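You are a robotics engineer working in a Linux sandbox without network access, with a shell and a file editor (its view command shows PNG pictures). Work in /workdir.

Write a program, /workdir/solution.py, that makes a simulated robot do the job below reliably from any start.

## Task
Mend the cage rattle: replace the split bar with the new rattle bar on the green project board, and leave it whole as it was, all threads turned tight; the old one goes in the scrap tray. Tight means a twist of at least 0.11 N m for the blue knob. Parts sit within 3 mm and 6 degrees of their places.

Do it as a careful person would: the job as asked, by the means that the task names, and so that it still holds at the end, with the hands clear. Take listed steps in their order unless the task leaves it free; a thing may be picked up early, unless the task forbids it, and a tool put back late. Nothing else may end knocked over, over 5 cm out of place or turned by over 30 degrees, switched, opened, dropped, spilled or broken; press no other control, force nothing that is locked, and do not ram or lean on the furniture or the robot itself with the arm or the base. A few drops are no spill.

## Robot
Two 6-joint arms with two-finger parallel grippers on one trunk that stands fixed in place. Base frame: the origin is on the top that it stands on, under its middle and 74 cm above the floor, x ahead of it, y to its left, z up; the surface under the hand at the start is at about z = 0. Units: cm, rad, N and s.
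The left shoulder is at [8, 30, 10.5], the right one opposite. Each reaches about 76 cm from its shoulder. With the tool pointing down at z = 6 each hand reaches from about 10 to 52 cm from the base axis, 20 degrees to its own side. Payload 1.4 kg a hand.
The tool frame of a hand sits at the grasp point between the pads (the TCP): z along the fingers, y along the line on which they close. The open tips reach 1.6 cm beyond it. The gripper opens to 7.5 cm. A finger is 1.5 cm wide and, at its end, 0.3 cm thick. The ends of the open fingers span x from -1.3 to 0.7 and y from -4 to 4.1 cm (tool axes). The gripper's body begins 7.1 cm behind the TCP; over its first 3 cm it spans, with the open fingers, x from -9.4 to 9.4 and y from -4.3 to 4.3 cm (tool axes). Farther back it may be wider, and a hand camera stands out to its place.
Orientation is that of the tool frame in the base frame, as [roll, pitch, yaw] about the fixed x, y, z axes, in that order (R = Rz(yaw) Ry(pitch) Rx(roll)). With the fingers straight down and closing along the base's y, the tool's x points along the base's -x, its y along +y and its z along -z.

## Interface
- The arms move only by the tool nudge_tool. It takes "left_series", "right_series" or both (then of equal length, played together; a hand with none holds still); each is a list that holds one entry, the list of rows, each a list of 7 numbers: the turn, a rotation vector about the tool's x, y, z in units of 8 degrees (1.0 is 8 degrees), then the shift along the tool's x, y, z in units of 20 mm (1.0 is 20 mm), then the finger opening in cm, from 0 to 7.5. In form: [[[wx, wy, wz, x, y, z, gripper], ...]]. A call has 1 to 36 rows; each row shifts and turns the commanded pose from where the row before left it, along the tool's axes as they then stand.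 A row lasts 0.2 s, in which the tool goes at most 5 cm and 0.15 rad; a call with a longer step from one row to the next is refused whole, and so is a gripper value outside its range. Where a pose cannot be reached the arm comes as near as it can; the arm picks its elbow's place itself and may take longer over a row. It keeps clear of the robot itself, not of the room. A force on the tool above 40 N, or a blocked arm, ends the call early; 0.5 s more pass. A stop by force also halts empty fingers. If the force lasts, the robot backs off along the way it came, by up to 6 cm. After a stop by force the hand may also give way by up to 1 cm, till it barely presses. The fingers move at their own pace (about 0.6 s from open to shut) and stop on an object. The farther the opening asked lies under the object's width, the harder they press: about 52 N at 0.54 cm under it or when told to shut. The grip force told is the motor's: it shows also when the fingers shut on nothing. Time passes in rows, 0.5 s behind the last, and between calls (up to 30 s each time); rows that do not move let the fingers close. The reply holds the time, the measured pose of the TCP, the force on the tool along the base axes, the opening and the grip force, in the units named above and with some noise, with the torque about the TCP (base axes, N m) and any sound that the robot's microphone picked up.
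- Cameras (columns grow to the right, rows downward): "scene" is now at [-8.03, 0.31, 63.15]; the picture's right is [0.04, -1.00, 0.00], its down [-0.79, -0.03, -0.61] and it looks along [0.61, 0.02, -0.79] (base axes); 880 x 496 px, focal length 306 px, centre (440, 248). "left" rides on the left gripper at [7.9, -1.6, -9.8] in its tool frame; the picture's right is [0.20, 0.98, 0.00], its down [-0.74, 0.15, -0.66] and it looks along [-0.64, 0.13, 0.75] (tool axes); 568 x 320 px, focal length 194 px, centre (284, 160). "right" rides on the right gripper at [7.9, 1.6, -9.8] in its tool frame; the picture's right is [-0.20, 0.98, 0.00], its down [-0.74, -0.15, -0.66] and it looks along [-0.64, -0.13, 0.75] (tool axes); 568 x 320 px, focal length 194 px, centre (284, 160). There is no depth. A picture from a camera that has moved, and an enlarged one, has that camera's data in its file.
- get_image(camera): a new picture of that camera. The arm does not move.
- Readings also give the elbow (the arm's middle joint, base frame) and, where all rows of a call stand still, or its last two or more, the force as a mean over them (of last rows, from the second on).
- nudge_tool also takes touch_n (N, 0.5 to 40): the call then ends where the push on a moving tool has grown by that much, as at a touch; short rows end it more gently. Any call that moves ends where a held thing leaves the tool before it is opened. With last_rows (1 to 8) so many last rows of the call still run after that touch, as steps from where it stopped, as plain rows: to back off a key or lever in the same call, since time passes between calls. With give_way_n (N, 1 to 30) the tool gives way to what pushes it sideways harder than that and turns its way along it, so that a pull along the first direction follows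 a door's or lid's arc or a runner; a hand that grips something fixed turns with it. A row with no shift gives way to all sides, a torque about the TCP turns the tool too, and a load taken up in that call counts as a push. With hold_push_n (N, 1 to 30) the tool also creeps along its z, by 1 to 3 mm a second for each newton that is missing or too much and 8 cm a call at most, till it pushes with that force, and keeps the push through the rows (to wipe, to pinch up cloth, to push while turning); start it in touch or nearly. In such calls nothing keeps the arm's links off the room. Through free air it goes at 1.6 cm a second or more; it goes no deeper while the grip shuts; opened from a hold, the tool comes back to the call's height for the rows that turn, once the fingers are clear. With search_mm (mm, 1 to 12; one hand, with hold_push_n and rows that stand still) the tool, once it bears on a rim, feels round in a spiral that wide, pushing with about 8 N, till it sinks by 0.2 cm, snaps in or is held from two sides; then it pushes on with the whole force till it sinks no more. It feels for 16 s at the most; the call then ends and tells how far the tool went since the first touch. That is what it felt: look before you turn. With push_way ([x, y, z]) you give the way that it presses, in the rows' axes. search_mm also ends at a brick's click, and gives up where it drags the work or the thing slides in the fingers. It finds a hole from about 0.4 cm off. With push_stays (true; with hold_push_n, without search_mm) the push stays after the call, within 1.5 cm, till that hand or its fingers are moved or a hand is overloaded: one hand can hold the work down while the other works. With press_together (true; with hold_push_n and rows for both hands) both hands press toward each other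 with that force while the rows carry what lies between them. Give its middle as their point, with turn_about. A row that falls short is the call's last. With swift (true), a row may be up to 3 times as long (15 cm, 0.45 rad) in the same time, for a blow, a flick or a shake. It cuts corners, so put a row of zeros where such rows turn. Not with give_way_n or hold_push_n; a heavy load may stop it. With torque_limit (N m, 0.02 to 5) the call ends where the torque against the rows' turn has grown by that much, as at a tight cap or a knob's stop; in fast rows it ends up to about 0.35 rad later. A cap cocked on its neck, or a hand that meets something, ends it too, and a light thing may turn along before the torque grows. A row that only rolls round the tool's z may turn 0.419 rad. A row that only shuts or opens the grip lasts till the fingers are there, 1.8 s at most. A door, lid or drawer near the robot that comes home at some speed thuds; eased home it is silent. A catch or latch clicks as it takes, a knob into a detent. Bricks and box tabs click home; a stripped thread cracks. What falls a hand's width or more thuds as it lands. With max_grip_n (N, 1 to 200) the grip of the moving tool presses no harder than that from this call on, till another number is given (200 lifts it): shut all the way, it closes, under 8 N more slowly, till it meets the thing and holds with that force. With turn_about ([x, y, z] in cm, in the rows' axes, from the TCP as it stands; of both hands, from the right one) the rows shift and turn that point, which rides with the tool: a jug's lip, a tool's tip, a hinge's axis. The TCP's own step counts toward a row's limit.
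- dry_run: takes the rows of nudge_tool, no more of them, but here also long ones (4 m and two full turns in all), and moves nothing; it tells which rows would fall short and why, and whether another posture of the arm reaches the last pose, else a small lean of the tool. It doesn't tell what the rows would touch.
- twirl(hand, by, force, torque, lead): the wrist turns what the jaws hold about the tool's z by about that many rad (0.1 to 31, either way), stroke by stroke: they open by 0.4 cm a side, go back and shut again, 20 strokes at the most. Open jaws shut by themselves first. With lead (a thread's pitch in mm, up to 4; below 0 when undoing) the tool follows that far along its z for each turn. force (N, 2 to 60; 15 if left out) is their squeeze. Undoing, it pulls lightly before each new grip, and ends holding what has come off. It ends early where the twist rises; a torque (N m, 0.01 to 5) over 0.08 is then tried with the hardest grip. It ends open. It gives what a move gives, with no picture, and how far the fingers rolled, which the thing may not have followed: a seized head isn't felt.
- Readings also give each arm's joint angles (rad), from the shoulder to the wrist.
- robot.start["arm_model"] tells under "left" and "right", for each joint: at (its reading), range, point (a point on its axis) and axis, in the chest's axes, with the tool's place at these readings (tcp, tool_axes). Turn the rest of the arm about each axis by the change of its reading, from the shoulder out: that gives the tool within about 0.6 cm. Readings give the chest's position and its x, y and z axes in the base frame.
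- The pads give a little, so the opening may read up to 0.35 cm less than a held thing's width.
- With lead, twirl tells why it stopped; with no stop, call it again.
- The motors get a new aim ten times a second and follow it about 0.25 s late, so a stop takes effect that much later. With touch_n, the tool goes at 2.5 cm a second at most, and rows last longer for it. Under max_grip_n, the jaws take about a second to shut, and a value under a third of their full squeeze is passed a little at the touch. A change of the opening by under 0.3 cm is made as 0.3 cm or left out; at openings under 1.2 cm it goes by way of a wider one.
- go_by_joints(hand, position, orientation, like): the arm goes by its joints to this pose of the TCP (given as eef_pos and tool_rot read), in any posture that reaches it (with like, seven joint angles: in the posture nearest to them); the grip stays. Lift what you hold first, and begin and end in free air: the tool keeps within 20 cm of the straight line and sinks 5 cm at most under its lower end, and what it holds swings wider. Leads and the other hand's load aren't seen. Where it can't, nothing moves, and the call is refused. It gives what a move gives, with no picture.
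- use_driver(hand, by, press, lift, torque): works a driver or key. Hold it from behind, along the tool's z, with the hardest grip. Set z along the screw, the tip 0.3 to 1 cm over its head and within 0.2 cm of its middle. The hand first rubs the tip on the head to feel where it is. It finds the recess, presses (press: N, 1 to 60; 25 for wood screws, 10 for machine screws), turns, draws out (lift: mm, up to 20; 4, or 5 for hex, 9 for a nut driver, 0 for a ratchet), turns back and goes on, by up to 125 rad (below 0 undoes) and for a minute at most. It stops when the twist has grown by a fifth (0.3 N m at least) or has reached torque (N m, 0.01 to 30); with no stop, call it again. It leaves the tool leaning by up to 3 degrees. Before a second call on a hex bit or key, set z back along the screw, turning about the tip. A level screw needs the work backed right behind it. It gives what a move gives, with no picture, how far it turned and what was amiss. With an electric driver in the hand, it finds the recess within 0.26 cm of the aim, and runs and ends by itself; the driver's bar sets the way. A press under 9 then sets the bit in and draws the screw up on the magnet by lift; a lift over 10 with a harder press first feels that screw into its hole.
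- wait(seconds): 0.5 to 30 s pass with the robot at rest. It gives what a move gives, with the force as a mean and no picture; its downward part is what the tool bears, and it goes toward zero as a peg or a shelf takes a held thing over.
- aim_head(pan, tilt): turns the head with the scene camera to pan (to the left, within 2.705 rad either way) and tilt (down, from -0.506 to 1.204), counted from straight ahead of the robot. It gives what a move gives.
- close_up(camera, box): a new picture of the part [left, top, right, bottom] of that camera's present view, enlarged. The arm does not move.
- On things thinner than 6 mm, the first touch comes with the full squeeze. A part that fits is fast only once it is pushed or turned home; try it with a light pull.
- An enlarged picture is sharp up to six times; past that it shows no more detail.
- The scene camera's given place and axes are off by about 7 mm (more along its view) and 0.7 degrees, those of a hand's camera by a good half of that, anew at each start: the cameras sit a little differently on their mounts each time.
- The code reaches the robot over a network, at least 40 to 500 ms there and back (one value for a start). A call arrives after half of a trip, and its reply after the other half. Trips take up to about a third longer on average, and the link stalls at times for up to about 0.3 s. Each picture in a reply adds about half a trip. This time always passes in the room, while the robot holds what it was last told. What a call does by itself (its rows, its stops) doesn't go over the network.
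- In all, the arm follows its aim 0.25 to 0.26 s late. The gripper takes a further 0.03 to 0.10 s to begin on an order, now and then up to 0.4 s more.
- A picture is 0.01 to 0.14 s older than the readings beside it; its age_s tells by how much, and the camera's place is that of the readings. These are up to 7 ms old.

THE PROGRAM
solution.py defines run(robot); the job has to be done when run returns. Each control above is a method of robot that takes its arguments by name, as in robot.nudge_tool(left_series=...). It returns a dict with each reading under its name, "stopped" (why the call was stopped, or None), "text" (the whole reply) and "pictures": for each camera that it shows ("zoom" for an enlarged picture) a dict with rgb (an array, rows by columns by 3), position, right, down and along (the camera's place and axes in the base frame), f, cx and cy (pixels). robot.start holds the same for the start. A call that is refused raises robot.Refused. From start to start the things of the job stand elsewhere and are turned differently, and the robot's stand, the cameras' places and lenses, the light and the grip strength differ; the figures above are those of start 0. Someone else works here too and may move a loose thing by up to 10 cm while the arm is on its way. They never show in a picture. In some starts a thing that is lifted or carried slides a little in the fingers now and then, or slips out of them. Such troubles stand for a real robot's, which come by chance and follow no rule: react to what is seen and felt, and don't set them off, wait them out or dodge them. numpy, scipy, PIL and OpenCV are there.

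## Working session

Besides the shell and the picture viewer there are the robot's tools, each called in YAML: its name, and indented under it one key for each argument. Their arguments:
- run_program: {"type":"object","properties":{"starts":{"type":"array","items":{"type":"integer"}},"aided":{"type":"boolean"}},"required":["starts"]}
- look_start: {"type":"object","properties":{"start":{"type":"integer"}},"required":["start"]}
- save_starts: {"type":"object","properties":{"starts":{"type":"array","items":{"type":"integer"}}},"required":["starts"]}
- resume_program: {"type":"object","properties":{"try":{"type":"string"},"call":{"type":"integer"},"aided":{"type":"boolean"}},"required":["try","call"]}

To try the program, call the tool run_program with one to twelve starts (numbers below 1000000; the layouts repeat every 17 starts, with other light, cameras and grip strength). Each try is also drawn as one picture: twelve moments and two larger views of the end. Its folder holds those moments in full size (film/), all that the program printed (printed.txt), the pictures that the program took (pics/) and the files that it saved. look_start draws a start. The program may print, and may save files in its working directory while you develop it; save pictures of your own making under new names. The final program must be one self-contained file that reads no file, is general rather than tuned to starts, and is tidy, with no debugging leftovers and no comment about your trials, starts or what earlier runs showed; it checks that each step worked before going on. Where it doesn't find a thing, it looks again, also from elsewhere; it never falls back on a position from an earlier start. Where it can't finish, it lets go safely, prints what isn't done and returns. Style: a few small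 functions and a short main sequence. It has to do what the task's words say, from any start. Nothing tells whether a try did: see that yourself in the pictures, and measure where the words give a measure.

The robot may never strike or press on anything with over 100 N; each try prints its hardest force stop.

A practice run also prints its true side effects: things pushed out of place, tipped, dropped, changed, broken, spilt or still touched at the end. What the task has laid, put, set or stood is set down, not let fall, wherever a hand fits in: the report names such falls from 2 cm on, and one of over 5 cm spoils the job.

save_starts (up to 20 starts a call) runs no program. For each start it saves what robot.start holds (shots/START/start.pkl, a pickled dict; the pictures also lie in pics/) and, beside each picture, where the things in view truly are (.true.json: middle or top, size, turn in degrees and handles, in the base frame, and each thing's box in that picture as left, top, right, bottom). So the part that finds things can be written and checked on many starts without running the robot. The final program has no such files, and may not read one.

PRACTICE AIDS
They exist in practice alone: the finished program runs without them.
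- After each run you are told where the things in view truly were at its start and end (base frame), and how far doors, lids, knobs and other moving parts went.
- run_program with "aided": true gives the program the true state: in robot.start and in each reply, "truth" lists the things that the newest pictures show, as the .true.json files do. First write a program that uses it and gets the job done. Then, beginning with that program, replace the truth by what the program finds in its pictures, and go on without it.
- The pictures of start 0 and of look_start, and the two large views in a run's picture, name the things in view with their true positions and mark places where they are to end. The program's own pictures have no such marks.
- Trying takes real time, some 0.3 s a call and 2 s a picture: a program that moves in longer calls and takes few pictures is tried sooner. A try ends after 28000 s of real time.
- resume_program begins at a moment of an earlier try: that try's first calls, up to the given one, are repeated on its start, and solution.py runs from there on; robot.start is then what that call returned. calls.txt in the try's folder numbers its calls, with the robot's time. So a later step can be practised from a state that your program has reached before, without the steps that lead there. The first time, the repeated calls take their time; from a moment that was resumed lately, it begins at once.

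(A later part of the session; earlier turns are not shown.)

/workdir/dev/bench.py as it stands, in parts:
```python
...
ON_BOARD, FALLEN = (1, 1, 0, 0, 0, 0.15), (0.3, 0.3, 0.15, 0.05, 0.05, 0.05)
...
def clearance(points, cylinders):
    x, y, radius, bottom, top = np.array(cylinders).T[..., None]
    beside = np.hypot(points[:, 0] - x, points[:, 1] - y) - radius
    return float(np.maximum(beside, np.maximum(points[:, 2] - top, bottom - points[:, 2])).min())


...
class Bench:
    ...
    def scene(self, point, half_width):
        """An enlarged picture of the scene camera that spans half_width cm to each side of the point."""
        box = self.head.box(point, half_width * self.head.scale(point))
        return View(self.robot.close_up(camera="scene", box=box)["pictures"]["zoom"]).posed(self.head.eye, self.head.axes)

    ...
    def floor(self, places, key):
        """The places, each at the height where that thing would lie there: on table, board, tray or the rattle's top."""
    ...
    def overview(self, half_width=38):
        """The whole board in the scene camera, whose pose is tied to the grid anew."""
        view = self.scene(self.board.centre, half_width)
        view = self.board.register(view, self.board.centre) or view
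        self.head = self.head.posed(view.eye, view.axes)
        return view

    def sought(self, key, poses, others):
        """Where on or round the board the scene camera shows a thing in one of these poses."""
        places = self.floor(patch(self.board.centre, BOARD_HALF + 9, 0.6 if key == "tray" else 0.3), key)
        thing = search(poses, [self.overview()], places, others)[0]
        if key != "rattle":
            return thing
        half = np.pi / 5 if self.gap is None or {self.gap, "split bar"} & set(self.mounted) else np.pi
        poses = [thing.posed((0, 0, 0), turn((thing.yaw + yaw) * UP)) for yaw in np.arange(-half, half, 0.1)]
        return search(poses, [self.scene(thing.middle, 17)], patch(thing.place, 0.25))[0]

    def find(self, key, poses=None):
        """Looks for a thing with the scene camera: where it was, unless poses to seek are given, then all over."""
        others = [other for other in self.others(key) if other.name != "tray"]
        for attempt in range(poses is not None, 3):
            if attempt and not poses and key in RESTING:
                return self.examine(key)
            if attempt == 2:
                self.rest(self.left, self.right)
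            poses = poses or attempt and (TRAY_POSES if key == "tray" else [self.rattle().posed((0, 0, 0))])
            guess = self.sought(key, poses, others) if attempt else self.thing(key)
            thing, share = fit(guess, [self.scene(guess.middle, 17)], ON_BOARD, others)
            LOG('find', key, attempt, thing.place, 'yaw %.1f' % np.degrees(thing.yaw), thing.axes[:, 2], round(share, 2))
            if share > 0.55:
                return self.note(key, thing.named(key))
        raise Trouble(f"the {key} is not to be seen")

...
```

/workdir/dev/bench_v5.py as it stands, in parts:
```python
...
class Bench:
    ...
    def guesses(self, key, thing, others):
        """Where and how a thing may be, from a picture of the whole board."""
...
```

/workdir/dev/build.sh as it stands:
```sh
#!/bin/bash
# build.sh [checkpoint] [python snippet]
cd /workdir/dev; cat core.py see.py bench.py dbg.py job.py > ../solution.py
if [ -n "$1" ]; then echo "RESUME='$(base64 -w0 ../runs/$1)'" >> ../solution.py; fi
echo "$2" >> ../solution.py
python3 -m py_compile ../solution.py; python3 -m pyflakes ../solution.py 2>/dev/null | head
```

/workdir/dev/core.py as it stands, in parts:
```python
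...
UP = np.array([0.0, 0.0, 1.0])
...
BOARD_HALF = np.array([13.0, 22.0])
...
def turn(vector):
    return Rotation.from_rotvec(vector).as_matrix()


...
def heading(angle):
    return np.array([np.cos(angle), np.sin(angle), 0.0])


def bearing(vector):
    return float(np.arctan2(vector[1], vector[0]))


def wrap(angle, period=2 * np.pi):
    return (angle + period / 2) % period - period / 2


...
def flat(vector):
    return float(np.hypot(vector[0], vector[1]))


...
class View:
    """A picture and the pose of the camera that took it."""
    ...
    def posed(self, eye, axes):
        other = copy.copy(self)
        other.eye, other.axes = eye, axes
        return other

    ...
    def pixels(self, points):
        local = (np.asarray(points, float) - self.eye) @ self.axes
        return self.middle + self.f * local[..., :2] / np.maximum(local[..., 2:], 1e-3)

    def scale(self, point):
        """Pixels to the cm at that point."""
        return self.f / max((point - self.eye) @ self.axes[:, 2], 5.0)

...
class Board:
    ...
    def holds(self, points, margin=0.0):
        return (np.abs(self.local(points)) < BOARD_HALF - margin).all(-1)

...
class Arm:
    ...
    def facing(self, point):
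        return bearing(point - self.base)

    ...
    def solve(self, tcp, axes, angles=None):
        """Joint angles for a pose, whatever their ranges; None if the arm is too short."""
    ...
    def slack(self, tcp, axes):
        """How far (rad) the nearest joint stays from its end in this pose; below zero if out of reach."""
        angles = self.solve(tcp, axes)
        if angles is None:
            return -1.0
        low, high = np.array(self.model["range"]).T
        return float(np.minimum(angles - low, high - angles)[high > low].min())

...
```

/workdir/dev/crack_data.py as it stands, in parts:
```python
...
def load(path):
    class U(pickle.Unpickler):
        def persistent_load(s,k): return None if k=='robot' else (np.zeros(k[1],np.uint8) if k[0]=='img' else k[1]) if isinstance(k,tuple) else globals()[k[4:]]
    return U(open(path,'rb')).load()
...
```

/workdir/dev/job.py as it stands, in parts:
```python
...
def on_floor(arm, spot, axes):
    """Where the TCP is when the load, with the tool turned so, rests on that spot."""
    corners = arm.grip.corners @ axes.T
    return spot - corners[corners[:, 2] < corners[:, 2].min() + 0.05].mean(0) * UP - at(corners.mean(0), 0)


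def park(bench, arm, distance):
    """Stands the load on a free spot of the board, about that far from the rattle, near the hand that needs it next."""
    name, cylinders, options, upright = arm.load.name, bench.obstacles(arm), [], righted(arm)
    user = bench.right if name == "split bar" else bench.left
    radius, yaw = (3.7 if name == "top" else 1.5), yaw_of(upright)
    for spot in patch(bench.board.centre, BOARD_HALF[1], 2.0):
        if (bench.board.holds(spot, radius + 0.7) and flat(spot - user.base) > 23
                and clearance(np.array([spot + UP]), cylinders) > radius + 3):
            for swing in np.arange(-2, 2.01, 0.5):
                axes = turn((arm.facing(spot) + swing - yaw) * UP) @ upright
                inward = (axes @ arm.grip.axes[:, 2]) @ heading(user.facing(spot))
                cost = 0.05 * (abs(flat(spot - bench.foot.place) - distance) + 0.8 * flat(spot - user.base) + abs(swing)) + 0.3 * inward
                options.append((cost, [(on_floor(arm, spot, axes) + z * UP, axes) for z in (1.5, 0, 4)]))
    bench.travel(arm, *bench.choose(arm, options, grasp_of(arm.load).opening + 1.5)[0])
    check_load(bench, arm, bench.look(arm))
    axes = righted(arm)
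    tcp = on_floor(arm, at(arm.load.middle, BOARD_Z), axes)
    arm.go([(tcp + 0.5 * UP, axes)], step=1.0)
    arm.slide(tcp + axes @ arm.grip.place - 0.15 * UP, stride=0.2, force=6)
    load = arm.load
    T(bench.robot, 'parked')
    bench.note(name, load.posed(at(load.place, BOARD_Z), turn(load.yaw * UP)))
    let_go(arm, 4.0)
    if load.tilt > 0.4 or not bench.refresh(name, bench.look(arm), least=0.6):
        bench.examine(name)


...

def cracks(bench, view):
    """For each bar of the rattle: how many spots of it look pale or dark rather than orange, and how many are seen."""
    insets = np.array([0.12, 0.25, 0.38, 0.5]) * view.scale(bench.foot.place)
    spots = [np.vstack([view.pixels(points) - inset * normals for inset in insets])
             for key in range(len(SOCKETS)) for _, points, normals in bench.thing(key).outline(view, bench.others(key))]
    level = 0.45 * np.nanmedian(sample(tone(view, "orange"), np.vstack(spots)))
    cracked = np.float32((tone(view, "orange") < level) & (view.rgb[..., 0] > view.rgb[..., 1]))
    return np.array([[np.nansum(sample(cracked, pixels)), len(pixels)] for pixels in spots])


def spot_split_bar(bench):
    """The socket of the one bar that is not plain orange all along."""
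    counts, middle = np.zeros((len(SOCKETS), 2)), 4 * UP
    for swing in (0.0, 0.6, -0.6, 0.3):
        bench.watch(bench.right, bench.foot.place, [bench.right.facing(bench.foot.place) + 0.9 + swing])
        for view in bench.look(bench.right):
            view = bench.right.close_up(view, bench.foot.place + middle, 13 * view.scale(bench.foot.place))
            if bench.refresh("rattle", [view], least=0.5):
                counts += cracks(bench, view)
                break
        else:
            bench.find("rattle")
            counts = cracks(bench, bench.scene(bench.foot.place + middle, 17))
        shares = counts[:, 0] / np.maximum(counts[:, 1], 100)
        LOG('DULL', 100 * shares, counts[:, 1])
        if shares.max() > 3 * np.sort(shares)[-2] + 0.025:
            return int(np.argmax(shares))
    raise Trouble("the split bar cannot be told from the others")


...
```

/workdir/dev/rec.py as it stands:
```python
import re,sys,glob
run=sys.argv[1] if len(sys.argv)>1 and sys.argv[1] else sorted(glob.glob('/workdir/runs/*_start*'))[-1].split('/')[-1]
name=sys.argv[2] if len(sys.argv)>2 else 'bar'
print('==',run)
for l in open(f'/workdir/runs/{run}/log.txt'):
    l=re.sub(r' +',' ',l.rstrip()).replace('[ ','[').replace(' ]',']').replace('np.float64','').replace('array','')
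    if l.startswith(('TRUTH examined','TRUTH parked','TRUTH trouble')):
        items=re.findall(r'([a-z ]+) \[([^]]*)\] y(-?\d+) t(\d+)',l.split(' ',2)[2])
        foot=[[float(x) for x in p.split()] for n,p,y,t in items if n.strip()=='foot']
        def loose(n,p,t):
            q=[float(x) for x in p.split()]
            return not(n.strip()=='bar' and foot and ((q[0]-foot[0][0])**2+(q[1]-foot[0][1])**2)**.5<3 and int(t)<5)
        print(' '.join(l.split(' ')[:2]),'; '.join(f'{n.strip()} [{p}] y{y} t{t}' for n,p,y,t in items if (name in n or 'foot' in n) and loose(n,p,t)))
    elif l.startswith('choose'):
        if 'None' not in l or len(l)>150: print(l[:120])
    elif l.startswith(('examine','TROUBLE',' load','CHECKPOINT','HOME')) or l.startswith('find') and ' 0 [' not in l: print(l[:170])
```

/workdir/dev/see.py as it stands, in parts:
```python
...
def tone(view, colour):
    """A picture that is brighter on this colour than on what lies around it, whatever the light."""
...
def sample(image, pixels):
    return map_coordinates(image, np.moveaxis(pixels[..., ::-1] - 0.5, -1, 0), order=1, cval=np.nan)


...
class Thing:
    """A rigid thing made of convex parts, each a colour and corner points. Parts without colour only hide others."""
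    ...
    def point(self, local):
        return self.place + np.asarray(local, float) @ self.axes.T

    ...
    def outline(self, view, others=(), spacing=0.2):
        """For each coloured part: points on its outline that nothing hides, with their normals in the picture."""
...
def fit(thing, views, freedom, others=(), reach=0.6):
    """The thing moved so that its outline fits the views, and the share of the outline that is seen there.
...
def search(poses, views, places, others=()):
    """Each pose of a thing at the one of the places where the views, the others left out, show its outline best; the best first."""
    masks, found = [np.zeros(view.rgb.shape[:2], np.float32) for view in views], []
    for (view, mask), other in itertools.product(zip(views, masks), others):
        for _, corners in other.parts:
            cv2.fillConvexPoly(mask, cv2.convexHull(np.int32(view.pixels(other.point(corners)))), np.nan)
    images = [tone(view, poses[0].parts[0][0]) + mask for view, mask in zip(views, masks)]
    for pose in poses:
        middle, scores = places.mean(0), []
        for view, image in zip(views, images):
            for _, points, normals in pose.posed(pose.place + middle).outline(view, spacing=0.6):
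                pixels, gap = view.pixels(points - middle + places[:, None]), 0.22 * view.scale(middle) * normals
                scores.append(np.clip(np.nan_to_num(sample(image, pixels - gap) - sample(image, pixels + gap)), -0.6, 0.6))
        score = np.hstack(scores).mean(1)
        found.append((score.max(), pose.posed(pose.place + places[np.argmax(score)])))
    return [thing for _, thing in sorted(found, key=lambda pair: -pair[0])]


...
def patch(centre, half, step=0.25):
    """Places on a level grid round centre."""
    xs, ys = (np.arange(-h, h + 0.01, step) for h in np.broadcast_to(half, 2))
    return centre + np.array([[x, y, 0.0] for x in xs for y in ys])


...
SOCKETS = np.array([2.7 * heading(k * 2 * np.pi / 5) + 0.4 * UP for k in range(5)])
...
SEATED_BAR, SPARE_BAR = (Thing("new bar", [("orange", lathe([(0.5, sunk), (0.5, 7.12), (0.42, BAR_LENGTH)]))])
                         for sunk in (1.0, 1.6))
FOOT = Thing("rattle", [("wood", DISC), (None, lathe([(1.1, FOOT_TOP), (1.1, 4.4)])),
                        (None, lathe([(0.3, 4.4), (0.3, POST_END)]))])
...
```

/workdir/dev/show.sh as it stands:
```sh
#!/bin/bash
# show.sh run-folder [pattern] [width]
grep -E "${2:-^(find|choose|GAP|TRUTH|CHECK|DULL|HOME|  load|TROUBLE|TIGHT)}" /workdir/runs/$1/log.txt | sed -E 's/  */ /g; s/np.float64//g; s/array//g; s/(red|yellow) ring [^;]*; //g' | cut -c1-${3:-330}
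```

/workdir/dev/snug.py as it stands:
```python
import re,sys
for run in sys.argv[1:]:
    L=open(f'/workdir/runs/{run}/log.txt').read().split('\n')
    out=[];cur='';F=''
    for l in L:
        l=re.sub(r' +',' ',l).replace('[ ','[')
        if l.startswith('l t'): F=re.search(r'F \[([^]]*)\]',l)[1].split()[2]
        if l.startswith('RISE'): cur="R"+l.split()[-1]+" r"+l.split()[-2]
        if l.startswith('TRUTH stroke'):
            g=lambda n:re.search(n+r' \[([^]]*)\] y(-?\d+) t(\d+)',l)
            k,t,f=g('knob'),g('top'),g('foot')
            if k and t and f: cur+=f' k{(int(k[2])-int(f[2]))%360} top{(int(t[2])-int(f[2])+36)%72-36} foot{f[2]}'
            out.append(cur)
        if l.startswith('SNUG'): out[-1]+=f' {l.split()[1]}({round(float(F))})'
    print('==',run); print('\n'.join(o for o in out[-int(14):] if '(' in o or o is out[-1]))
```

```bash
cd /workdir && cat > dev/crack_eval.py <<'EOF'
import pickle
for f in ('core','see','bench'): exec(open(f'/workdir/dev/{f}.py').read())
def LOG(*a): pass
np.set_printoptions(precision=1,suppress=True,linewidth=220)
def mk(t):
    v=View.__new__(View); v.rgb,v.f,v.middle,v.eye,v.axes=t; v.tones={}; return v
for run,v,place,axes,others in pickle.load(open('/tmp/crack.pkl','rb')):
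    view=mk(v); others=[Thing(*o) for o in others]
    foot=FOOT.posed(place,axes)
    bars=[SEATED_BAR.posed(foot.point(s),axes) for s in SOCKETS]
    k0=int(np.argmin([abs(wrap(bearing(axes@s))) for s in SOCKETS])); bars=bars[k0:]+bars[:k0]
    rest=lambda b:[o for o in bars if o is not b]+[foot]+others
    r,g,b_=np.moveaxis(cv2.GaussianBlur(view.rgb.astype(np.float32),(0,0),0.8),-1,0)+6
    warm=(r-g)/(r+g)+(r-b_)/(r+b_)
    insets=np.array([0.15,0.27,0.38,0.5])*view.scale(place)
    spots=[np.vstack([view.pixels(p)-i*n for i in insets]) for b in bars for _,p,n in b.outline(view,rest(b))]
    med=np.nanmedian(sample(warm,np.vstack(spots)))
    row=[]
    for thr in (0.45,0.3,0.22):
        c=np.float32((warm<thr*med)&(view.rgb[...,0]>view.rgb[...,1]))
        row.append(np.array([100*np.nansum(sample(c,p))/max(len(p),100) for p in spots]))
    hue=(r-g)/(r-b_+1e-3)
    print(run,'%.2f'%med,*row,np.array([100*np.nanmedian(sample(hue,p)) if len(p) else 0 for p in spots]).round(0),len(spots[0]))
EOF
python3 dev/crack_eval.py | sed -E 's/ +/ /g'
```

```text
/032_start2 1.21 [9.2 0. 0. 0. 0. ] [2.8 0. 0. 0. 0. ] [0.3 0. 0. 0. 0. ] [49. 57. 57. 56. 57.] 308
/032_start4 1.08 [13.8 0. 0.6 0. 0. ] [8.5 0. 0. 0. 0. ] [2.4 0. 0. 0. 0. ] [48. 53. 55. 55. 54.] 308
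/040_start1 1.16 [12.9 1.8 2.1 2.1 0. ] [8.4 0. 0.5 0. 0. ] [5. 0. 0. 0. 0.] [46. 53. 55. 54. 55.] 308
040_start10 1.20 [9.3 0. 0.9 0. 0. ] [4.2 0. 0. 0. 0. ] [1. 0. 0. 0. 0.] [46. 54. 55. 54. 55.] 308
040_start12 1.21 [11. 0. 0.1 0. 0. ] [4.8 0. 0. 0. 0. ] [1.4 0. 0. 0. 0. ] [50. 56. 57. 56. 57.] 308
040_start13 1.17 [11.9 0. 0.3 0.1 0. ] [8.1 0. 0. 0. 0. ] [4.6 0. 0. 0. 0. ] [43. 52. 53. 51. 52.] 308
040_start14 1.17 [12. 0. 2. 2.3 0. ] [7.3 0. 0.6 1. 0. ] [2.7 0. 0. 0. 0. ] [51. 55. 56. 56. 56.] 308
040_start15 1.13 [4.1 0. 0. 0. 0. ] [2.2 0. 0. 0. 0. ] [0.1 0. 0. 0. 0. ] [51. 61. 67. 57. 59.] 308
040_start15 1.17 [7.5 0. 0.1 0. 0. ] [4.5 0. 0. 0. 0. ] [2. 0. 0. 0. 0.] [51. 62. 61. 58. 59.] 308
040_start15 1.25 [0. 0. 0. 0. 0.] [0. 0. 0. 0. 0.] [0. 0. 0. 0. 0.] [50. 57. 56. 54. 56.] 52
/040_start2 1.22 [10. 0. 0. 0. 0.] [3.4 0. 0. 0. 0. ] [0. 0. 0. 0. 0.] [49. 57. 57. 57. 57.] 308
/041_start0 1.23 [11.8 0.6 0. 0. 0. ] [4.2 0. 0. 0. 0. ] [0. 0. 0. 0. 0.] [47. 55. 57. 55. 57.] 240
/041_start1 1.18 [13.6 0. 2.4 1.8 0. ] [8.5 0. 1.4 0.2 0. ] [4.3 0. 0. 0. 0. ] [46. 54. 55. 55. 54.] 308
041_start14 1.18 [12.1 0. 1.7 0.6 0. ] [6.8 0. 0. 0. 0. ] [2.1 0. 0. 0. 0. ] [51. 55. 56. 56. 55.] 308
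/042_start1 1.18 [12.6 0. 2.4 2. 0. ] [8.2 0. 0.5 0.5 0. ] [4.9 0. 0. 0. 0. ] [46. 54. 55. 54. 54.] 308
/042_start2 1.20 [9.5 0. 0. 0. 0. ] [2.9 0. 0. 0. 0. ] [0.2 0. 0. 0. 0. ] [49. 0. 57. 56. 57.] 308
/042_start3 1.22 [11.4 2.9 0.8 3.7 0. ] [6.4 0. 0.1 0. 0. ] [2.6 0. 0. 0. 0. ] [47. 58. 58. 57. 56.] 308
/042_start3 1.24 [21.5 1.5 2.7 0.5 0.3] [13.8 0. 0. 0. 0. ] [7.6 0. 0. 0. 0. ] [46. 56. 58. 56. 56.] 160
/042_start4 1.14 [14.5 0. 1.1 0.5 0. ] [10. 0. 0. 0. 0.] [3.8 0. 0. 0. 0. ] [48. 54. 55. 53. 54.] 308
/042_start6 1.15 [13.6 0. 1.1 0.9 0. ] [8.4 0. 0. 0. 0. ] [4.4 0. 0. 0. 0. ] [45. 52. 53. 53. 54.] 308
/042_start8 1.15 [14.2 0. 1.5 1.1 0. ] [9.8 0. 0. 0. 0. ] [5.3 0. 0. 0. 0. ] [47. 54. 54. 54. 53.] 308
047_start20 0.99 [8.4 1.1 0.9 0. 0. ] [5.4 0. 0. 0. 0. ] [2.3 0. 0. 0. 0. ] [53. 68. 68. 59. 59.] 308
047_start21 1.18 [14. 0. 1.7 0.3 0.4] [7.7 0. 0. 0. 0. ] [3.3 0. 0. 0. 0. ] [49. 55. 56. 55. 55.] 308
047_start22 1.17 [12.7 0. 0.2 0.7 0. ] [8.4 0. 0. 0. 0. ] [4.7 0. 0. 0. 0. ] [44. 52. 54. 53. 54.] 308
047_start23 1.14 [12.6 0. 3.6 3.8 0. ] [9.2 0. 2.1 1.4 0. ] [5.9 0. 0.4 0.4 0. ] [47. 53. 53. 53. 52.] 308
047_start23 1.16 [12.9 0. 2.3 1.9 0. ] [8.8 0. 0.4 0.1 0. ] [5. 0. 0. 0. 0.] [47. 53. 54. 53. 52.] 308
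047_start24 0.99 [12.2 0. 4.3 9. 0. ] [9.2 0. 1.9 1.9 0. ] [6. 0. 0.2 0.1 0. ] [47. 52. 55. 56. 53.] 308
047_start24 1.06 [12.7 0. 2.6 9.6 0. ] [9.5 0. 0.3 1.9 0. ] [6.4 0. 0. 0. 0. ] [47. 52. 54. 56. 53.] 308
047_start24 1.03 [0. 6.5 3.8 4.9 0. ] [0. 0. 0. 0. 0.] [0. 0. 0. 0. 0.] [53. 67. 55. 60. 54.] 60
047_start24 1.08 [14.6 2.5 1.6 4.4 0. ] [10.9 0. 0.2 1.4 0. ] [7.5 0. 0.1 0.6 0. ] [46. 54. 55. 55. 53.] 260
047_start25 1.15 [12.1 0. 2.4 1. 0. ] [7.4 0. 0.1 0. 0. ] [3.8 0. 0. 0. 0. ] [44. 53. 54. 53. 53.] 308
047_start25 1.17 [11.6 0. 0.8 0.1 0. ] [8.3 0. 0. 0. 0. ] [4.7 0. 0. 0. 0. ] [44. 53. 55. 53. 54.] 308
047_start27 1.20 [10.9 0. 1.3 0.6 0. ] [5.7 0. 0. 0. 0. ] [1.3 0. 0. 0. 0. ] [46. 54. 56. 54. 54.] 308
```

```bash
cd /workdir && python3 - <<'EOF'
s=open('dev/crack_eval.py').read()
i=s.index("    row=[]")
s=s[:i]+'''    hue=(r-g)/np.maximum(r-b_,1)
    hm=np.nanmedian(sample(hue,np.vstack(spots)))
    c=(warm<0.3*med)&(r>g)
    row=[np.array([100*np.nansum(sample(np.float32(m),p))/max(len(p),100) for p in spots]).round() for m in (c,(hue<hm-0.04)&(r>g),(c|(hue<hm-0.04))&(r>g),(c|(hue<hm-0.05))&(r>g))]
    print(run,'%.2f'%hm,*row,len(spots[0]))
'''
open('dev/crack_eval2.py','w').write(s)
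EOF
python3 dev/crack_eval2.py | sed -E 's/ +/ /g; s/\. / /g; s/\.\]/]/g'
```

```text
/032_start2 0.56 [3 0 0 0 0] [88 0 0 0 0] [88 0 0 0 0] [76 0 0 0 0] 308
/032_start4 0.52 [8 0 0 0 0] [60 0 0 0 0] [60 0 0 0 0] [48 0 0 0 0] 308
/040_start1 0.53 [8 0 1 0 0] [82 0 0 0 0] [82 0 1 0 0] [73 0 1 0 0] 308
040_start10 0.53 [4 0 0 0 0] [85 0 0 0 0] [85 0 0 0 0] [76 0 0 0 0] 308
040_start12 0.55 [5 0 0 0 0] [77 0 0 0 0] [78 0 0 0 0] [62 0 0 0 0] 308
040_start13 0.51 [8 0 0 0 0] [93 0 0 0 0] [93 0 0 0 0] [87 0 0 0 0] 308
040_start14 0.55 [7 0 1 1 0] [47 0 0 0 0] [48 0 1 1 0] [33 0 1 1 0] 308
040_start15 0.57 [2 0 0 0 0] [68 0 0 0 0] [68 0 0 0 0] [58 0 0 0 0] 308
040_start15 0.58 [5 0 0 0 0] [74 0 0 1 0] [74 0 0 1 0] [61 0 0 0 0] 308
040_start15 0.56 [0 0 0 0 0] [40 0 0 0 0] [40 0 0 0 0] [37 0 0 0 0] 52
/040_start2 0.56 [3 0 0 0 0] [91 0 0 0 0] [91 0 0 0 0] [85 0 0 0 0] 308
/041_start0 0.55 [4 0 0 0 0] [95 0 0 0 0] [95 0 0 0 0] [89 0 0 0 0] 240
/041_start1 0.53 [9 0 1 0 0] [86 0 0 0 0] [86 0 1 0 0] [77 0 1 0 0] 308
041_start14 0.54 [7 0 0 0 0] [41 0 0 0 0] [44 0 0 0 0] [32 0 0 0 0] 308
/042_start1 0.53 [8 0 0 0 0] [84 0 0 0 0] [84 0 0 0 0] [75 0 0 0 0] 308
/042_start2 0.55 [3 0 0 0 0] [85 0 0 0 0] [85 0 0 0 0] [76 0 0 0 0] 308
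/042_start3 0.55 [6 0 0 0 0] [92 5 0 0 0] [92 5 0 0 0] [84 5 0 0 0] 308
/042_start3 0.56 [14 0 0 0 0] [95 0 0 0 0] [95 0 0 0 0] [91 0 0 0 0] 160
/042_start4 0.53 [10 0 0 0 0] [64 0 0 0 0] [64 0 0 0 0] [52 0 0 0 0] 308
/042_start6 0.52 [8 0 0 0 0] [89 0 0 0 0] [89 0 0 0 0] [76 0 0 0 0] 308
/042_start8 0.52 [10 0 0 0 0] [77 0 0 0 0] [78 0 0 0 0] [65 0 0 0 0] 308
047_start20 0.59 [5 0 0 0 0] [72 2 0 24 2] [72 2 0 24 2] [61 2 0 15 0] 308
047_start21 0.54 [8 0 0 0 0] [66 0 0 0 0] [66 0 0 0 0] [55 0 0 0 0] 308
047_start22 0.51 [8 0 0 0 0] [87 0 0 0 0] [87 0 0 0 0] [80 0 0 0 0] 308
047_start23 0.52 [9 0 2 1 0] [67 0 0 0 0] [68 0 2 1 0] [51 0 2 1 0] 308
047_start23 0.52 [9 0 0 0 0] [69 0 0 0 0] [70 0 0 0 0] [50 0 0 0 0] 308
047_start24 0.52 [10 0 2 2 0] [73 0 0 0 0] [75 0 2 2 0] [64 0 2 2 0] 308
047_start24 0.53 [10 0 0 2 0] [75 0 0 0 0] [77 0 0 2 0] [70 0 0 2 0] 308
047_start24 0.55 [0 0 0 0 0] [23 0 2 1 4] [23 0 2 1 4] [8 0 1 0 0] 60
047_start24 0.53 [11 0 0 1 0] [85 6 0 0 0] [86 6 0 1 0] [80 6 0 1 0] 260
047_start25 0.51 [7 0 0 0 0] [85 0 0 0 0] [85 0 0 0 0] [81 0 0 0 0] 308
047_start25 0.52 [9 0 0 0 0] [91 5 0 0 0] [91 5 0 0 0] [88 3 0 0 0] 308
047_start27 0.53 [6 0 0 0 0] [85 0 0 0 0] [85 0 0 0 0] [79 0 0 0 0] 308
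```

```bash
cd /workdir/dev && python3 - <<'EOF'
import re
def sub(path,old,new):
    s=open(path).read(); assert s.count(old)==1,(path,old[:50],s.count(old)); open(path,'w').write(s.replace(old,new))
sub('see.py','''    images = [tone(view, poses[0].parts[0][0]) + mask for view, mask in zip(views, masks)]
''','')
sub('see.py','''        for view, image in zip(views, images):
            for _, points, normals in pose.posed(pose.place + middle).outline(view, spacing=0.6):
''','''        for view, mask in zip(views, masks):
            for colour, points, normals in pose.posed(pose.place + middle).outline(view, spacing=0.6):
                image = tone(view, colour) + mask
''')
sub('bench.py','''        """Where on or round the board the scene camera shows a thing in one of these poses."""
        places = self.floor(patch(self.board.centre, BOARD_HALF + 9, 0.6 if key == "tray" else 0.3), key)
        thing = search(poses, [self.overview()], places, others)[0]
        if key != "rattle":
            return thing
        half = np.pi / 5 if self.gap is None or {self.gap, "split bar"} & set(self.mounted) else np.pi
        poses = [thing.posed((0, 0, 0), turn((thing.yaw + yaw) * UP)) for yaw in np.arange(-half, half, 0.1)]
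        return search(poses, [self.scene(thing.middle, 17)], patch(thing.place, 0.25))[0]
''','''        """Guesses for a thing in one of these poses, anywhere on or round the board; for the rattle, one at each turn."""
        places = self.floor(patch(self.board.centre, BOARD_HALF + 9, 0.6 if key == "tray" else 0.3), key)
        thing = search(poses, [self.overview()], places, others)[0]
        if key != "rattle":
            return [thing]
        half = np.pi / 5 if self.gap is None or {self.gap, "split bar"} & set(self.mounted) else np.pi
        return [thing.posed(thing.place, turn(yaw * UP) @ thing.axes) for yaw in np.arange(-half, half, np.pi / 15)]
''')
sub('bench.py','''            guess = self.sought(key, poses, others) if attempt else self.thing(key)
            thing, share = fit(guess, [self.scene(guess.middle, 17)], ON_BOARD, others)
''','''            guesses = self.sought(key, poses, others) if attempt else [self.thing(key)]
            views = [self.scene(guesses[0].middle, 17)]
            thing, share = max((fit(guess, views, ON_BOARD, others) for guess in guesses), key=lambda pair: pair[1])
''')
s=open('job.py').read()
i=s.index('def cracks('); j=s.index('def spot_split_bar')
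s=s[:i]+'''def blemishes(bench, view):
    """For each bar of the rattle: how many spots of it are cracked or browner than most, and how many are seen."""
    insets = np.array([0.15, 0.27, 0.38, 0.5]) * view.scale(bench.foot.place)
    spots = [np.vstack([view.pixels(points) - inset * normals for inset in insets])
             for key in range(len(SOCKETS)) for _, points, normals in bench.thing(key).outline(view, bench.others(key))]
    red, green, blue = np.moveaxis(cv2.GaussianBlur(view.rgb.astype(np.float32), (0, 0), 0.8), -1, 0)
    hue = (red - green) / np.maximum(red - blue, 1)
    odd = np.float32((hue < np.nanmedian(sample(hue, np.vstack(spots))) - 0.05) & (red > green))
    return np.array([[np.nansum(sample(odd, pixels)), len(pixels)] for pixels in spots])


'''+s[j:]
s=s.replace('cracks(bench,','blemishes(bench,').replace('> 3 * np.sort(shares)[-2] + 0.025','> 2 * np.sort(shares)[-2] + 0.15')
open('job.py','w').write(s)
sub('job.py','''    for spot in patch(bench.board.centre, BOARD_HALF[1], 2.0):
        if (bench.board.holds(spot, radius + 0.7) and flat(spot - user.base) > 23
                and clearance(np.array([spot + UP]), cylinders) > radius + 3):
            for swing in np.arange(-2, 2.01, 0.5):
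                axes = turn((arm.facing(spot) + swing - yaw) * UP) @ upright
                inward = (axes @ arm.grip.axes[:, 2]) @ heading(user.facing(spot))
                cost = 0.05 * (abs(flat(spot - bench.foot.place) - distance) + 0.8 * flat(spot - user.base) + abs(swing)) + 0.3 * inward
                options.append((cost, [(on_floor(arm, spot, axes) + z * UP, axes) for z in (1.5, 0, 4)]))
''','''    for spot in patch(bench.board.centre, BOARD_HALF[1], 2.0):
        room, reach = clearance(np.array([spot + UP]), cylinders) - radius, flat(spot - user.base)
        if bench.board.holds(spot, radius + 0.7) and reach > 23 and room > 1:
            awkward = 0.05 * abs(flat(spot - bench.foot.place) - distance) + 0.04 * reach + 0.8 * max(0, 3 - room)
            for swing in np.arange(-2, 2.01, 0.5):
                axes = turn((arm.facing(spot) + swing - yaw) * UP) @ upright
                cost = awkward + 0.05 * abs(swing) + 0.3 * (axes @ arm.grip.axes[:, 2]) @ heading(user.facing(spot))
                options.append((cost, [(on_floor(arm, spot, axes) + z * UP, axes) for z in (1.5, 0, 4)]))
''')
EOF
cd /workdir; dev/show.sh 047_start27 "^(choose right None|HOLD|TROUBLE|CHECK|find rattle|examine)" 150 | head -40;  dev/show.sh 047_start25 "^(TROUBLE|CHECK|examine|TRUTH exam)" 250 | head -40; python3 dev/snug.py 047_start2{0,1,2,3,5,7}
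```

```text
find rattle 1 [35.1 -3.88 0.8 ] yaw 33.3 [0. 0. 1.] 0.74
CHECKPOINT survey 17
choose right None (0.46, 0.71, (0.18)) [(([ 35.59, -11.54, 7.62]), -2, (0.85)), (([35.66, -9.29, 5.64]), -2, (0.85)), (([35.72, -7.49, 4.06]), -2, (0.
HOLD 3.093429593756066 [ 0.8 0.2 20.7]
CHECKPOINT take_knob_off 205
CHECKPOINT take_top_off 231
choose right None (8.36, 0.29, (0.39)) [(([ 36.28, -18.14, 13. ]), -266, (0.7))]
CHECKPOINT scrap_split_bar 267
choose right None (8.36, 0.34, (0.39)) [(([ 38.65, -18. , 13. ]), -267, (0.7))]
CHECKPOINT fit_new_bar 337
choose right None (0.46, 0.49, (0.16)) [(([ 31.82, -10.01, 7.62]), -32, (0.85)), (([33.02, -8.1 , 5.64]), -32, (0.85)), (([33.98, -6.57, 4.06]), -32, 
HOLD 2.4489240439661613 [-2.5 -0.5 22.1]
CHECKPOINT put_top_back 395
TROUBLE put_knob_back the left arm was stopped on its way (stopped in row 11 (left hand): the held thing left the tool; the commanded pose is now the 
CHECKPOINT trouble0 407
find rattle 0 [35.33 -3.14 0.8 ] yaw 3.1 [0. 0. 1.] 0.92
choose right None (2.66, 0.83, (0.34)) [(([26.63, -5.55, 13. ]), 86, (0.7))]
examine knob (20, 29) 3 [27.68 9.43 1.91] [0.01 0. 1. ] 0.98 0.98
examine knob (20, 29) 3 [27.63 9.43 1.77] [-0.88 -0.47 -0.02] 0.85 0.82
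examine knob (20, 29) 3 [27.55 9.39 1.76] [-0.97 -0.25 -0. ] 0.8 0.77
choose right None (0.46, 0.51, (0.16)) [(([ 31.89, -10.01, 7.62]), -32, (0.85)), (([33.09, -8.1 , 5.64]), -32, (0.85)), (([34.05, -6.58, 4.06]), -32, 
HOLD 2.380646252216033 [ 0.5 0.2 21.9]
CHECKPOINT put_knob_back 682
find rattle 0 [35.66 -3.29 0.8 ] yaw 0.2 [0. 0. 1.] 0.94
CHECKPOINT finish 687
CHECKPOINT survey 17
TROUBLE take_knob_off the left arm was stopped on its way (stopped in row 14 (left hand): the held thing left the tool; the commanded pose is now the measured one)
CHECKPOINT trouble0 236
examine knob (20, 29) 2 [26.15 13.65 1.83] [0. 0.01 1. ] 1.0 1.0
examine knob (20, 29) 2 [26.08 13.63 1.76] [-0.89 -0.46 -0.02] 0.83 0.8
examine knob (20, 29) 2 [26.06 13.59 1.77] [-0.97 -0.26 -0.02] 0.78 0.75
TRUTH examined bar [36.99 -2.15 4.8 ] y89 t0; bar [33.89 -3.05 4.8 ] y89 t0; bar [33.89 -6.25 4.8 ] y90 t0; bar [36.89 -7.25 4.8 ] y90 t0; bar [35.99 8.55 4.4 ] y90 t0; top [36.09 -4.65 8.7 ] y90 t0; blue knob [26.09 13.65 1.9 ] y31 t0; split bar [38
CHECKPOINT take_knob_off 256
CHECKPOINT take_top_off 287
CHECKPOINT scrap_split_bar 325
CHECKPOINT fit_new_bar 365
CHECKPOINT put_top_back 428
CHECKPOINT put_knob_back 709
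CHECKPOINT finish 714
== 047_start20
R0.024 r2.74 k205 top0 foot92 0.07(7) 0.04(6) 0.04(7) 0.04(3) 0.04(6) 0.05(8) 0.06(7) 0.07(6)
R0.019 r2.75 k162 top0 foot91 0.07(7) 0.05(8) 0.05(10) 0.04(7) 0.05(2) 0.1(8) 0.03(10) 0.05(9)
R0.017 r2.74 k118 top0 foot91 0.06(9) 0.06(9) 0.09(4) 0.04(7) 0.07(7) 0.05(4) 0.1(4) 0.1(3)
R0.005 r2.74 k72 top-1 foot91 0.1(2) 0.07(1) 0.09(3) 0.12(6) 0.1(6) 0.19(9) 0.14(6) 0.19(8)
R-0.003 r2.74 k30 top-1 foot89 0.17(5) 0.19(5) 0.24(7) 0.28(0) 0.29(5)
R-0.012 r2.74 k5 top-1 foot87
== 047_start21
R0.046 r2.46 k3 top0 foot90 0.05(9) 0.08(9) 0.07(7) 0.14(7) 0.09(3) 0.05(4) 0.1(0) 0.02(6)
R0.046 r2.47 k301 top0 foot90 0.02(3) 0.09(3) 0.1(3) 0.09(5) 0.04(4) 0.02(0) 0.06(0) 0.09(0)
R0.028 r2.47 k257 top0 foot90 0.06(3) 0.05(0) 0.09(0) 0.07(4) 0.07(4) 0.06(3) 0.1(4) 0.05(6)
R0.019 r2.48 k212 top0 foot90 0.07(8) 0.07(0) 0.09(0) 0.07(0) 0.07(3) 0.05(8) 0.06(0) 0.09(6)
R0.015 r2.48 k168 top1 foot89 0.04(5) 0.08(3) 0.06(4) 0.03(5) 0.1(0) 0.09(5) 0.07(0) 0.1(0)
R0.006 r2.51 k123 top1 foot89 0.06(3) 0.06(3) 0.04(0) 0.08(3) 0.07(-1) 0.12(4) 0.12(5) 0.15(2)
R-0.004 r2.48 k78 top-1 foot89 0.09(3) 0.13(5) 0.18(4) 0.2(6) 0.22(1) 0.25(5) 0.31(5)
R-0.018 r2.47 k43 top0 foot88
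== 047_start22
R0.024 r2.36 k240 top0 foot87 0.08(8) 0.06(6) 0.09(7) 0.09(8) 0.08(6) 0.06(5) 0.06(6) 0.07(4)
R0.02 r2.36 k193 top0 foot87 0.08(2) 0.03(4) 0.09(6) 0.07(7) 0.08(4) 0.09(6) 0.12(2) 0.12(7)
R0.01 r2.35 k148 top-3 foot86 0.09(1) 0.07(3) 0.13(0) 0.16(6) 0.1(0) 0.18(7) 0.23(1) 0.24(5)
R0.003 r2.35 k104 top-3 foot86 0.14(5) 0.19(3) 0.26(3) 0.28(4) 0.32(6)
R-0.002 r2.3 k79 top-2 foot85
== 047_start23
R0.036 r2.57 k46 top0 foot93 0.07(5) 0.06(8) 0.1(10) 0.1(8) 0.08(8) 0.05(1) 0.11(1) 0.04(5)
R0.019 r2.56 k343 top-1 foot93 0.09(4) 0.08(2) 0.01(1) 0.04(2) 0.08(0) 0.11(2) 0.06(1) 0.12(3)
R0.015 r2.57 k299 top0 foot92 0.02(6) 0.05(2) 0.08(4) 0.06(0) 0.08(0) 0.07(4) 0.08(0) 0.09(3)
R0.013 r2.56 k254 top0 foot92 0.1(5) 0.06(5) 0.06(1) 0.05(0) 0.11(0) 0.08(0) 0.1(0) 0.07(5)
R0.011 r2.55 k209 top0 foot92 0.08(4) 0.04(3) 0.06(2) 0.06(0) 0.12(0) 0.08(4) 0.1(4) 0.07(2)
R0.01 r2.55 k165 top0 foot91 0.08(5) 0.08(5) 0.06(0) 0.09(3) 0.12(1) 0.1(0) 0.13(0) 0.12(0)
R-0.0 r2.54 k121 top-1 foot91 0.1(4) 0.13(0) 0.17(-1) 0.19(4) 0.2(4) 0.22(0) 0.27(5) 0.3(4)
R-0.004 r2.52 k81 top-1 foot89
== 047_start25
R0.037 r2.44 k324 top0 foot91 0.08(7) 0.07(0) 0.1(2) 0.07(2) 0.04(3) 0.1(5) 0.1(7) 0.07(6)
R0.025 r2.45 k278 top0 foot91 0.07(7) 0.03(0) 0.06(6) 0.08(6) 0.11(6) 0.07(4) 0.09(4) 0.09(0)
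R0.02 r2.44 k232 top0 foot91 0.06(0) 0.07(0) 0.06(2) 0.09(0) 0.08(0) 0.08(0) 0.07(0) 0.09(4)
R0.015 r2.42 k186 top0 foot91 0.06(0) 0.08(8) 0.12(7) 0.07(7) 0.07(4) 0.09(0) 0.06(2) 0.08(7)
R0.013 r2.42 k139 top-1 foot91 0.06(7) 0.06(6) 0.11(2) 0.1(8) 0.08(9) 0.08(4) 0.12(0) 0.08(5)
R0.002 r2.41 k94 top0 foot90 0.12(7) 0.12(7) 0.16(1) 0.17(5) 0.18(5) 0.22(5) 0.23(3) 0.3(4)
R-0.009 r2.41 k52 top-1 foot90 0.22(5) 0.25(0) 0.33(3)
R-0.004 r2.4 k39 top1 foot89
== 047_start27
R0.044 r2.38 k240 top1 foot92 0.04(6) 0.04(7) 0.06(8) 0.05(6) 0.07(6) 0.06(7) 0.02(7) 0.08(2)
R0.031 r2.38 k210 top1 foot92 0.06(0) 0.06(4) 0.06(-1) 0.11(0) 0.09(3) 0.07(2) 0.05(0) 0.07(1)
R0.019 r2.39 k165 top1 foot92 0.05(5) 0.07(4) 0.06(4) 0.01(4) 0.06(6) 0.07(8) 0.11(4) 0.05(7)
R0.014 r2.4 k120 top1 foot92 0.06(7) 0.09(4) 0.09(6) 0.12(0) 0.13(0) 0.15(6) 0.16(6) 0.22(0)
R0.007 r2.39 k77 top-1 foot92 0.16(5) 0.25(6) 0.26(0) 0.26(3) 0.29(0)
R0.001 r2.38 k54 top0 foot90
```

```bash
cd /workdir && cat runs/04[2-7]*/log.txt | grep -o "\['[^]]*\]" | sed -E 's/[0-9.-]+/N/g' | sort | uniq -c | sort -rn | head -20
```

```text
      5 ['left hand out of reach, approached as far as the arm can: row N (row N: joint N at its end (N is at the shoulder); short by N cm and N rad)']
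      4 ['stopped in row N (left hand): the held thing left the tool; the commanded pose is now the measured one']
      2 ['stopped in row N (left hand): the torque grew by the amount asked; the commanded pose is now the measured one']
      2 ['heard: thud', 'stopped in row N (left hand): the held thing left the tool; the commanded pose is now the measured one']
```

```bash
cd /workdir && grep -l "out of reach" runs/04[2-7]*/log.txt; grep -h -B3 -A1 "out of reach" runs/047*/log.txt | sed -E 's/ +/ /g' | cut -c1-330 | head -30
```

```text
runs/042_start6/log.txt
runs/045_start1/log.txt
runs/047_start23/log.txt
runs/047_start25/log.txt
 nudge [-0.02 -0.07 0. ]
l t 207.3 p [34.08 -2.38 12.4 ] yaw -109 z [-0.09 -0.27] F [-5.2 4.4 -0.4] M [-0.07 -0.14 -0.03] w 2.71 33.3 {'max_grip_n': 40} oF [-0.6, 0.2, 23.7]
l t 212.5 p [32.8 -3.05 12.32] yaw 11 z [0.24 0.04] F [ 1.3 -3.3 8.5] M [ 0.14 0.05 -0.11] w 2.54 33.7 oF [0.8, 1.2, 22.2]
l t 214.3 p [32.7 -3.12 12.36] yaw 11 z [0.24 0.04] F [ 0.2 -0.3 0. ] M [ 0.01 -0.02 0.01] w 4.42 0.1 ["left hand out of reach, approached as far as the arm can: row 1 (row 1: the arm can't take that pose from this posture; short by 0.0 cm and 0.052 rad)"] oF [-0.5, 0.9, 24.2]
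l t 219.3 p [34.7 -2.21 12.24] yaw -110 z [-0.11 -0.28] F [-5.3 4.7 -2.4] M [ 0. -0.04 -0.01] w 4.42 0.0 oF [-0.1, 1.5, 22.8]
--
 register [ 0.01 0.01 -0. ] [-0.04 -0.01 -0. ] 3855 0.85
choose left None (20.3, 0.07, np.float64(1.28)) [(array([13.81, 22.12, 13. ]), -34, np.float64(0.7))]
travel left [32.96 32.18 15. ] [13.81 22.12 13. ] 13.0
l t 490.2 p [19.9 25.14 13.64] yaw -18 z [ 0.47 -0.15] F [0.4 0.9 1.3] M [ 0.02 -0.03 0.03] w 7.49 0.0 ["left hand out of reach, approached as far as the arm can: row 11 (row 11: the arm would meet the robot's body; short by 1.5 cm and 0.052 rad)"] oF [-1.2, -0.8, -1.0]
choose right None (3.75, 0.91, np.float64(0.34)) [(array([25.13, -1.31, 13. ]), 86, np.float64(0.7))]
```

```bash
cd /workdir/dev && python3 - <<'EOF'
def sub(path,old,new):
    s=open(path).read(); assert s.count(old)==1,(path,old[:50],s.count(old)); open(path,'w').write(s.replace(old,new))
sub('core.py','''        angles = self.solve(tcp, axes)
        if angles is None:
            return -1.0
''','''        angles = self.solve(tcp, axes)
        if angles is None or flat(tcp - 15 * axes[:, 2] - self.base) < 10:
            return -1.0
''')
sub('core.py','below zero if out of reach."""','below zero if too far or too near."""')
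EOF
cd /workdir; dev/build.sh 047_start22/ck_take_top_off.pkl "STOP=1; DROPS=[('split bar',(4,-8.6,3.2),0,0,(0,-3,0))]"
```

```text
(no output)
```

resume_program:
  try: "047_start22"
  call: 235
  aided: true

```text
start 22: the program ran to its end; ended at 427 s after 43 calls; force stops 0; side effects: none; picture: runs/048_start22/film.png
truly, at the start (base frame, cm): red rattle ring middle [38.5, 2.0, 3.0], turned 90.0 degrees; rattle bar middle [39.3, 4.6, 4.8], turned 90.0 degrees; rattle bar middle [36.3, 3.6, 4.8], turned 90.0 degrees; rattle bar middle [36.3, 0.4, 4.8], turned 90.0 degrees; rattle bar middle [38.5, 15.0, 4.4], turned 90.0 degrees; rattle top middle [38.5, 2.0, 8.7], turned 90.0 degrees; blue knob middle [38.5, 2.0, 11.1], turned 90.0 degrees; rattle scrap top [38.5, -12.5, 1.2], turned 90.0 degrees; scrap tray middle [38.5, -12.5, 1.9], turned 90.0 degrees; pink t-shirt middle [23.9, 50.7, 3.2], its own corners (two of the hem, then the upper outer ends) [[34.1, 53.4, 0.2], [25.2, 54.9, 0.1], [16.6, 57.9, 0.3], [27.7, 41.4, 0.1]], the middle of its top edge [14.3, 47.3, 0.9], 23% lying open; rattle foot middle [38.5, 2.0, 5.7], turned 90.0 degrees; green project board middle [38.5, 2.0, 1.2], turned 90.0 degrees
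truly, at the end (base frame, cm): red rattle ring middle [38.8, 2.1, 3.0], turned 91.0 degrees; yellow rattle ring middle [38.8, 2.1, 4.5], turned 91.0 degrees; rattle bar middle [39.6, 4.6, 4.8], turned 88.0 degrees; rattle bar middle [36.6, 3.6, 4.8], turned 93.0 degrees; rattle bar middle [36.7, 0.4, 4.8], turned 91.0 degrees; rattle bar middle [39.7, -0.5, 4.8], turned 93.0 degrees; rattle bar middle [38.6, 15.0, 4.4], turned 90.0 degrees; rattle top middle [30.5, 9.7, 2.1], turned 174.0 degrees; blue knob middle [28.8, 19.4, 1.9], turned 40.0 degrees; split bar middle [42.7, -11.0, 1.7], turned -178.0 degrees; rattle scrap top [38.6, -12.5, 1.2], turned 90.0 degrees; scrap tray middle [38.6, -12.5, 1.9], turned 90.0 degrees; pink t-shirt middle [23.9, 50.7, 3.2], its own corners (two of the hem, then the upper outer ends) [[34.1, 53.4, 0.2], [25.2, 54.9, 0.1], [16.6, 57.9, 0.3], [27.7, 41.4, 0.1]], the middle of its top edge [14.3, 47.3, 0.9], 23% lying open; rattle foot middle [38.8, 2.1, 5.7], turned 91.0 degrees; green project board middle [38.6, 2.0, 1.2], turned 90.0 degrees
While trying to lay the split bar in the scrap tray: debug drop.
The rattle is mended, its knob is tight and the split bar lies in the scrap tray.
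```

```bash
cd /workdir && python3 dev/rec.py "" split | tail -40; grep DULL runs/048*/log.txt
```

```text
== 048_start22
choose right split bar (0.66, 0.61, (0.12)) [(([40.16, 1.19, 11.5]), 86, (0.6)), (([40.16, 1.19, 8.]), 86, (0.6))]
TROUBLE scrap_split_bar debug drop
TRUTH trouble split bar [41.54 -11.51 1.7] y-178 t90; foot [37.64 1.59 5.7] y91 t0
CHECKPOINT trouble0 256
examine split bar (20, 29) 3 [41.62 -11.52 1.7] [0.03 -1. 0.] 0.7 0.67
TRUTH examined split bar [41.54 -11.51 1.7] y-178 t90; foot [37.64 1.59 5.7] y91 t0
CHECKPOINT scrap_split_bar 278
DULL [81.05  0.    0.    0.    0.  ] [308.  36. 168. 184.  76.]
```

```bash
cd /workdir; dev/build.sh 047_start22/ck_take_top_off.pkl "STOP=1; DROPS=[('split bar',(3,-6.3,1.2),-0.25,0,(0,-2,0)),('split bar',(5,-6.0,2.5),0,0,(0,0,0))]"
```

```text
(no output)
```

resume_program:
  try: "047_start22"
  call: 235
  aided: true

```text
start 22: the program ran to its end; ended at 713 s after 222 calls; force stops 0; side effects: rattle split on the floor; picture: runs/049_start22/film.png
truly, at the start (base frame, cm): red rattle ring middle [38.5, 2.0, 3.0], turned 90.0 degrees; rattle bar middle [39.3, 4.6, 4.8], turned 90.0 degrees; rattle bar middle [36.3, 3.6, 4.8], turned 90.0 degrees; rattle bar middle [36.3, 0.4, 4.8], turned 90.0 degrees; rattle bar middle [38.5, 15.0, 4.4], turned 90.0 degrees; rattle top middle [38.5, 2.0, 8.7], turned 90.0 degrees; blue knob middle [38.5, 2.0, 11.1], turned 90.0 degrees; rattle scrap top [38.5, -12.5, 1.2], turned 90.0 degrees; scrap tray middle [38.5, -12.5, 1.9], turned 90.0 degrees; pink t-shirt middle [23.9, 50.7, 3.2], its own corners (two of the hem, then the upper outer ends) [[34.1, 53.4, 0.2], [25.2, 54.9, 0.1], [16.6, 57.9, 0.3], [27.7, 41.4, 0.1]],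 the middle of its top edge [14.3, 47.3, 0.9], 23% lying open; rattle foot middle [38.5, 2.0, 5.7], turned 90.0 degrees; green project board middle [38.5, 2.0, 1.2], turned 90.0 degrees
truly, at the end (base frame, cm): red rattle ring middle [38.7, 2.0, 3.0], turned 90.0 degrees; yellow rattle ring middle [38.7, 2.0, 4.5], turned 90.0 degrees; rattle bar middle [39.5, 4.6, 4.8], turned 87.0 degrees; rattle bar middle [36.5, 3.6, 4.8], turned 92.0 degrees; rattle bar middle [36.6, 0.4, 4.8], turned 90.0 degrees; rattle bar middle [39.6, -0.5, 4.8], turned 92.0 degrees; rattle bar middle [38.6, 15.0, 4.4], turned 90.0 degrees; rattle top middle [30.5, 9.7, 2.1], turned 174.0 degrees; blue knob middle [28.8, 19.4, 1.9], turned 40.0 degrees; rattle scrap top [38.6, -12.5, 1.2], turned 90.0 degrees; pink t-shirt middle [23.9, 50.7, 3.2], its own corners (two of the hem, then the upper outer ends) [[34.1, 53.4, 0.2], [25.2, 54.9, 0.1], [16.6, 57.9, 0.3], [27.7, 41.4, 0.1]], the middle of its top edge [14.3, 47.3, 0.9], 23% lying open; scrap tray middle [38.6, -12.5, 1.9], turned 90.0 degrees; rattle foot middle [38.7, 2.0, 5.7], turned 91.0 degrees; green project board middle [38.6, 2.0, 1.2], turned 90.0 degrees
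While trying to lay the split bar in the scrap tray: debug drop.
While trying to lay the split bar in the scrap tray: the split bar is not to be seen.
While trying to lay the split bar in the scrap tray: the split bar is not to be seen.
While trying to lay the split bar in the scrap tray: the split bar is not to be seen.
While trying to lay the split bar in the scrap tray: the split bar is not to be seen.
While trying to lay the split bar in the scrap tray: the split bar is not to be seen.
While trying to lay the split bar in the scrap tray: the split bar is not to be seen.
While trying to lay the split bar in the scrap tray: the split bar is not to be seen.
Not done: lay the split bar in the scrap tray.
```

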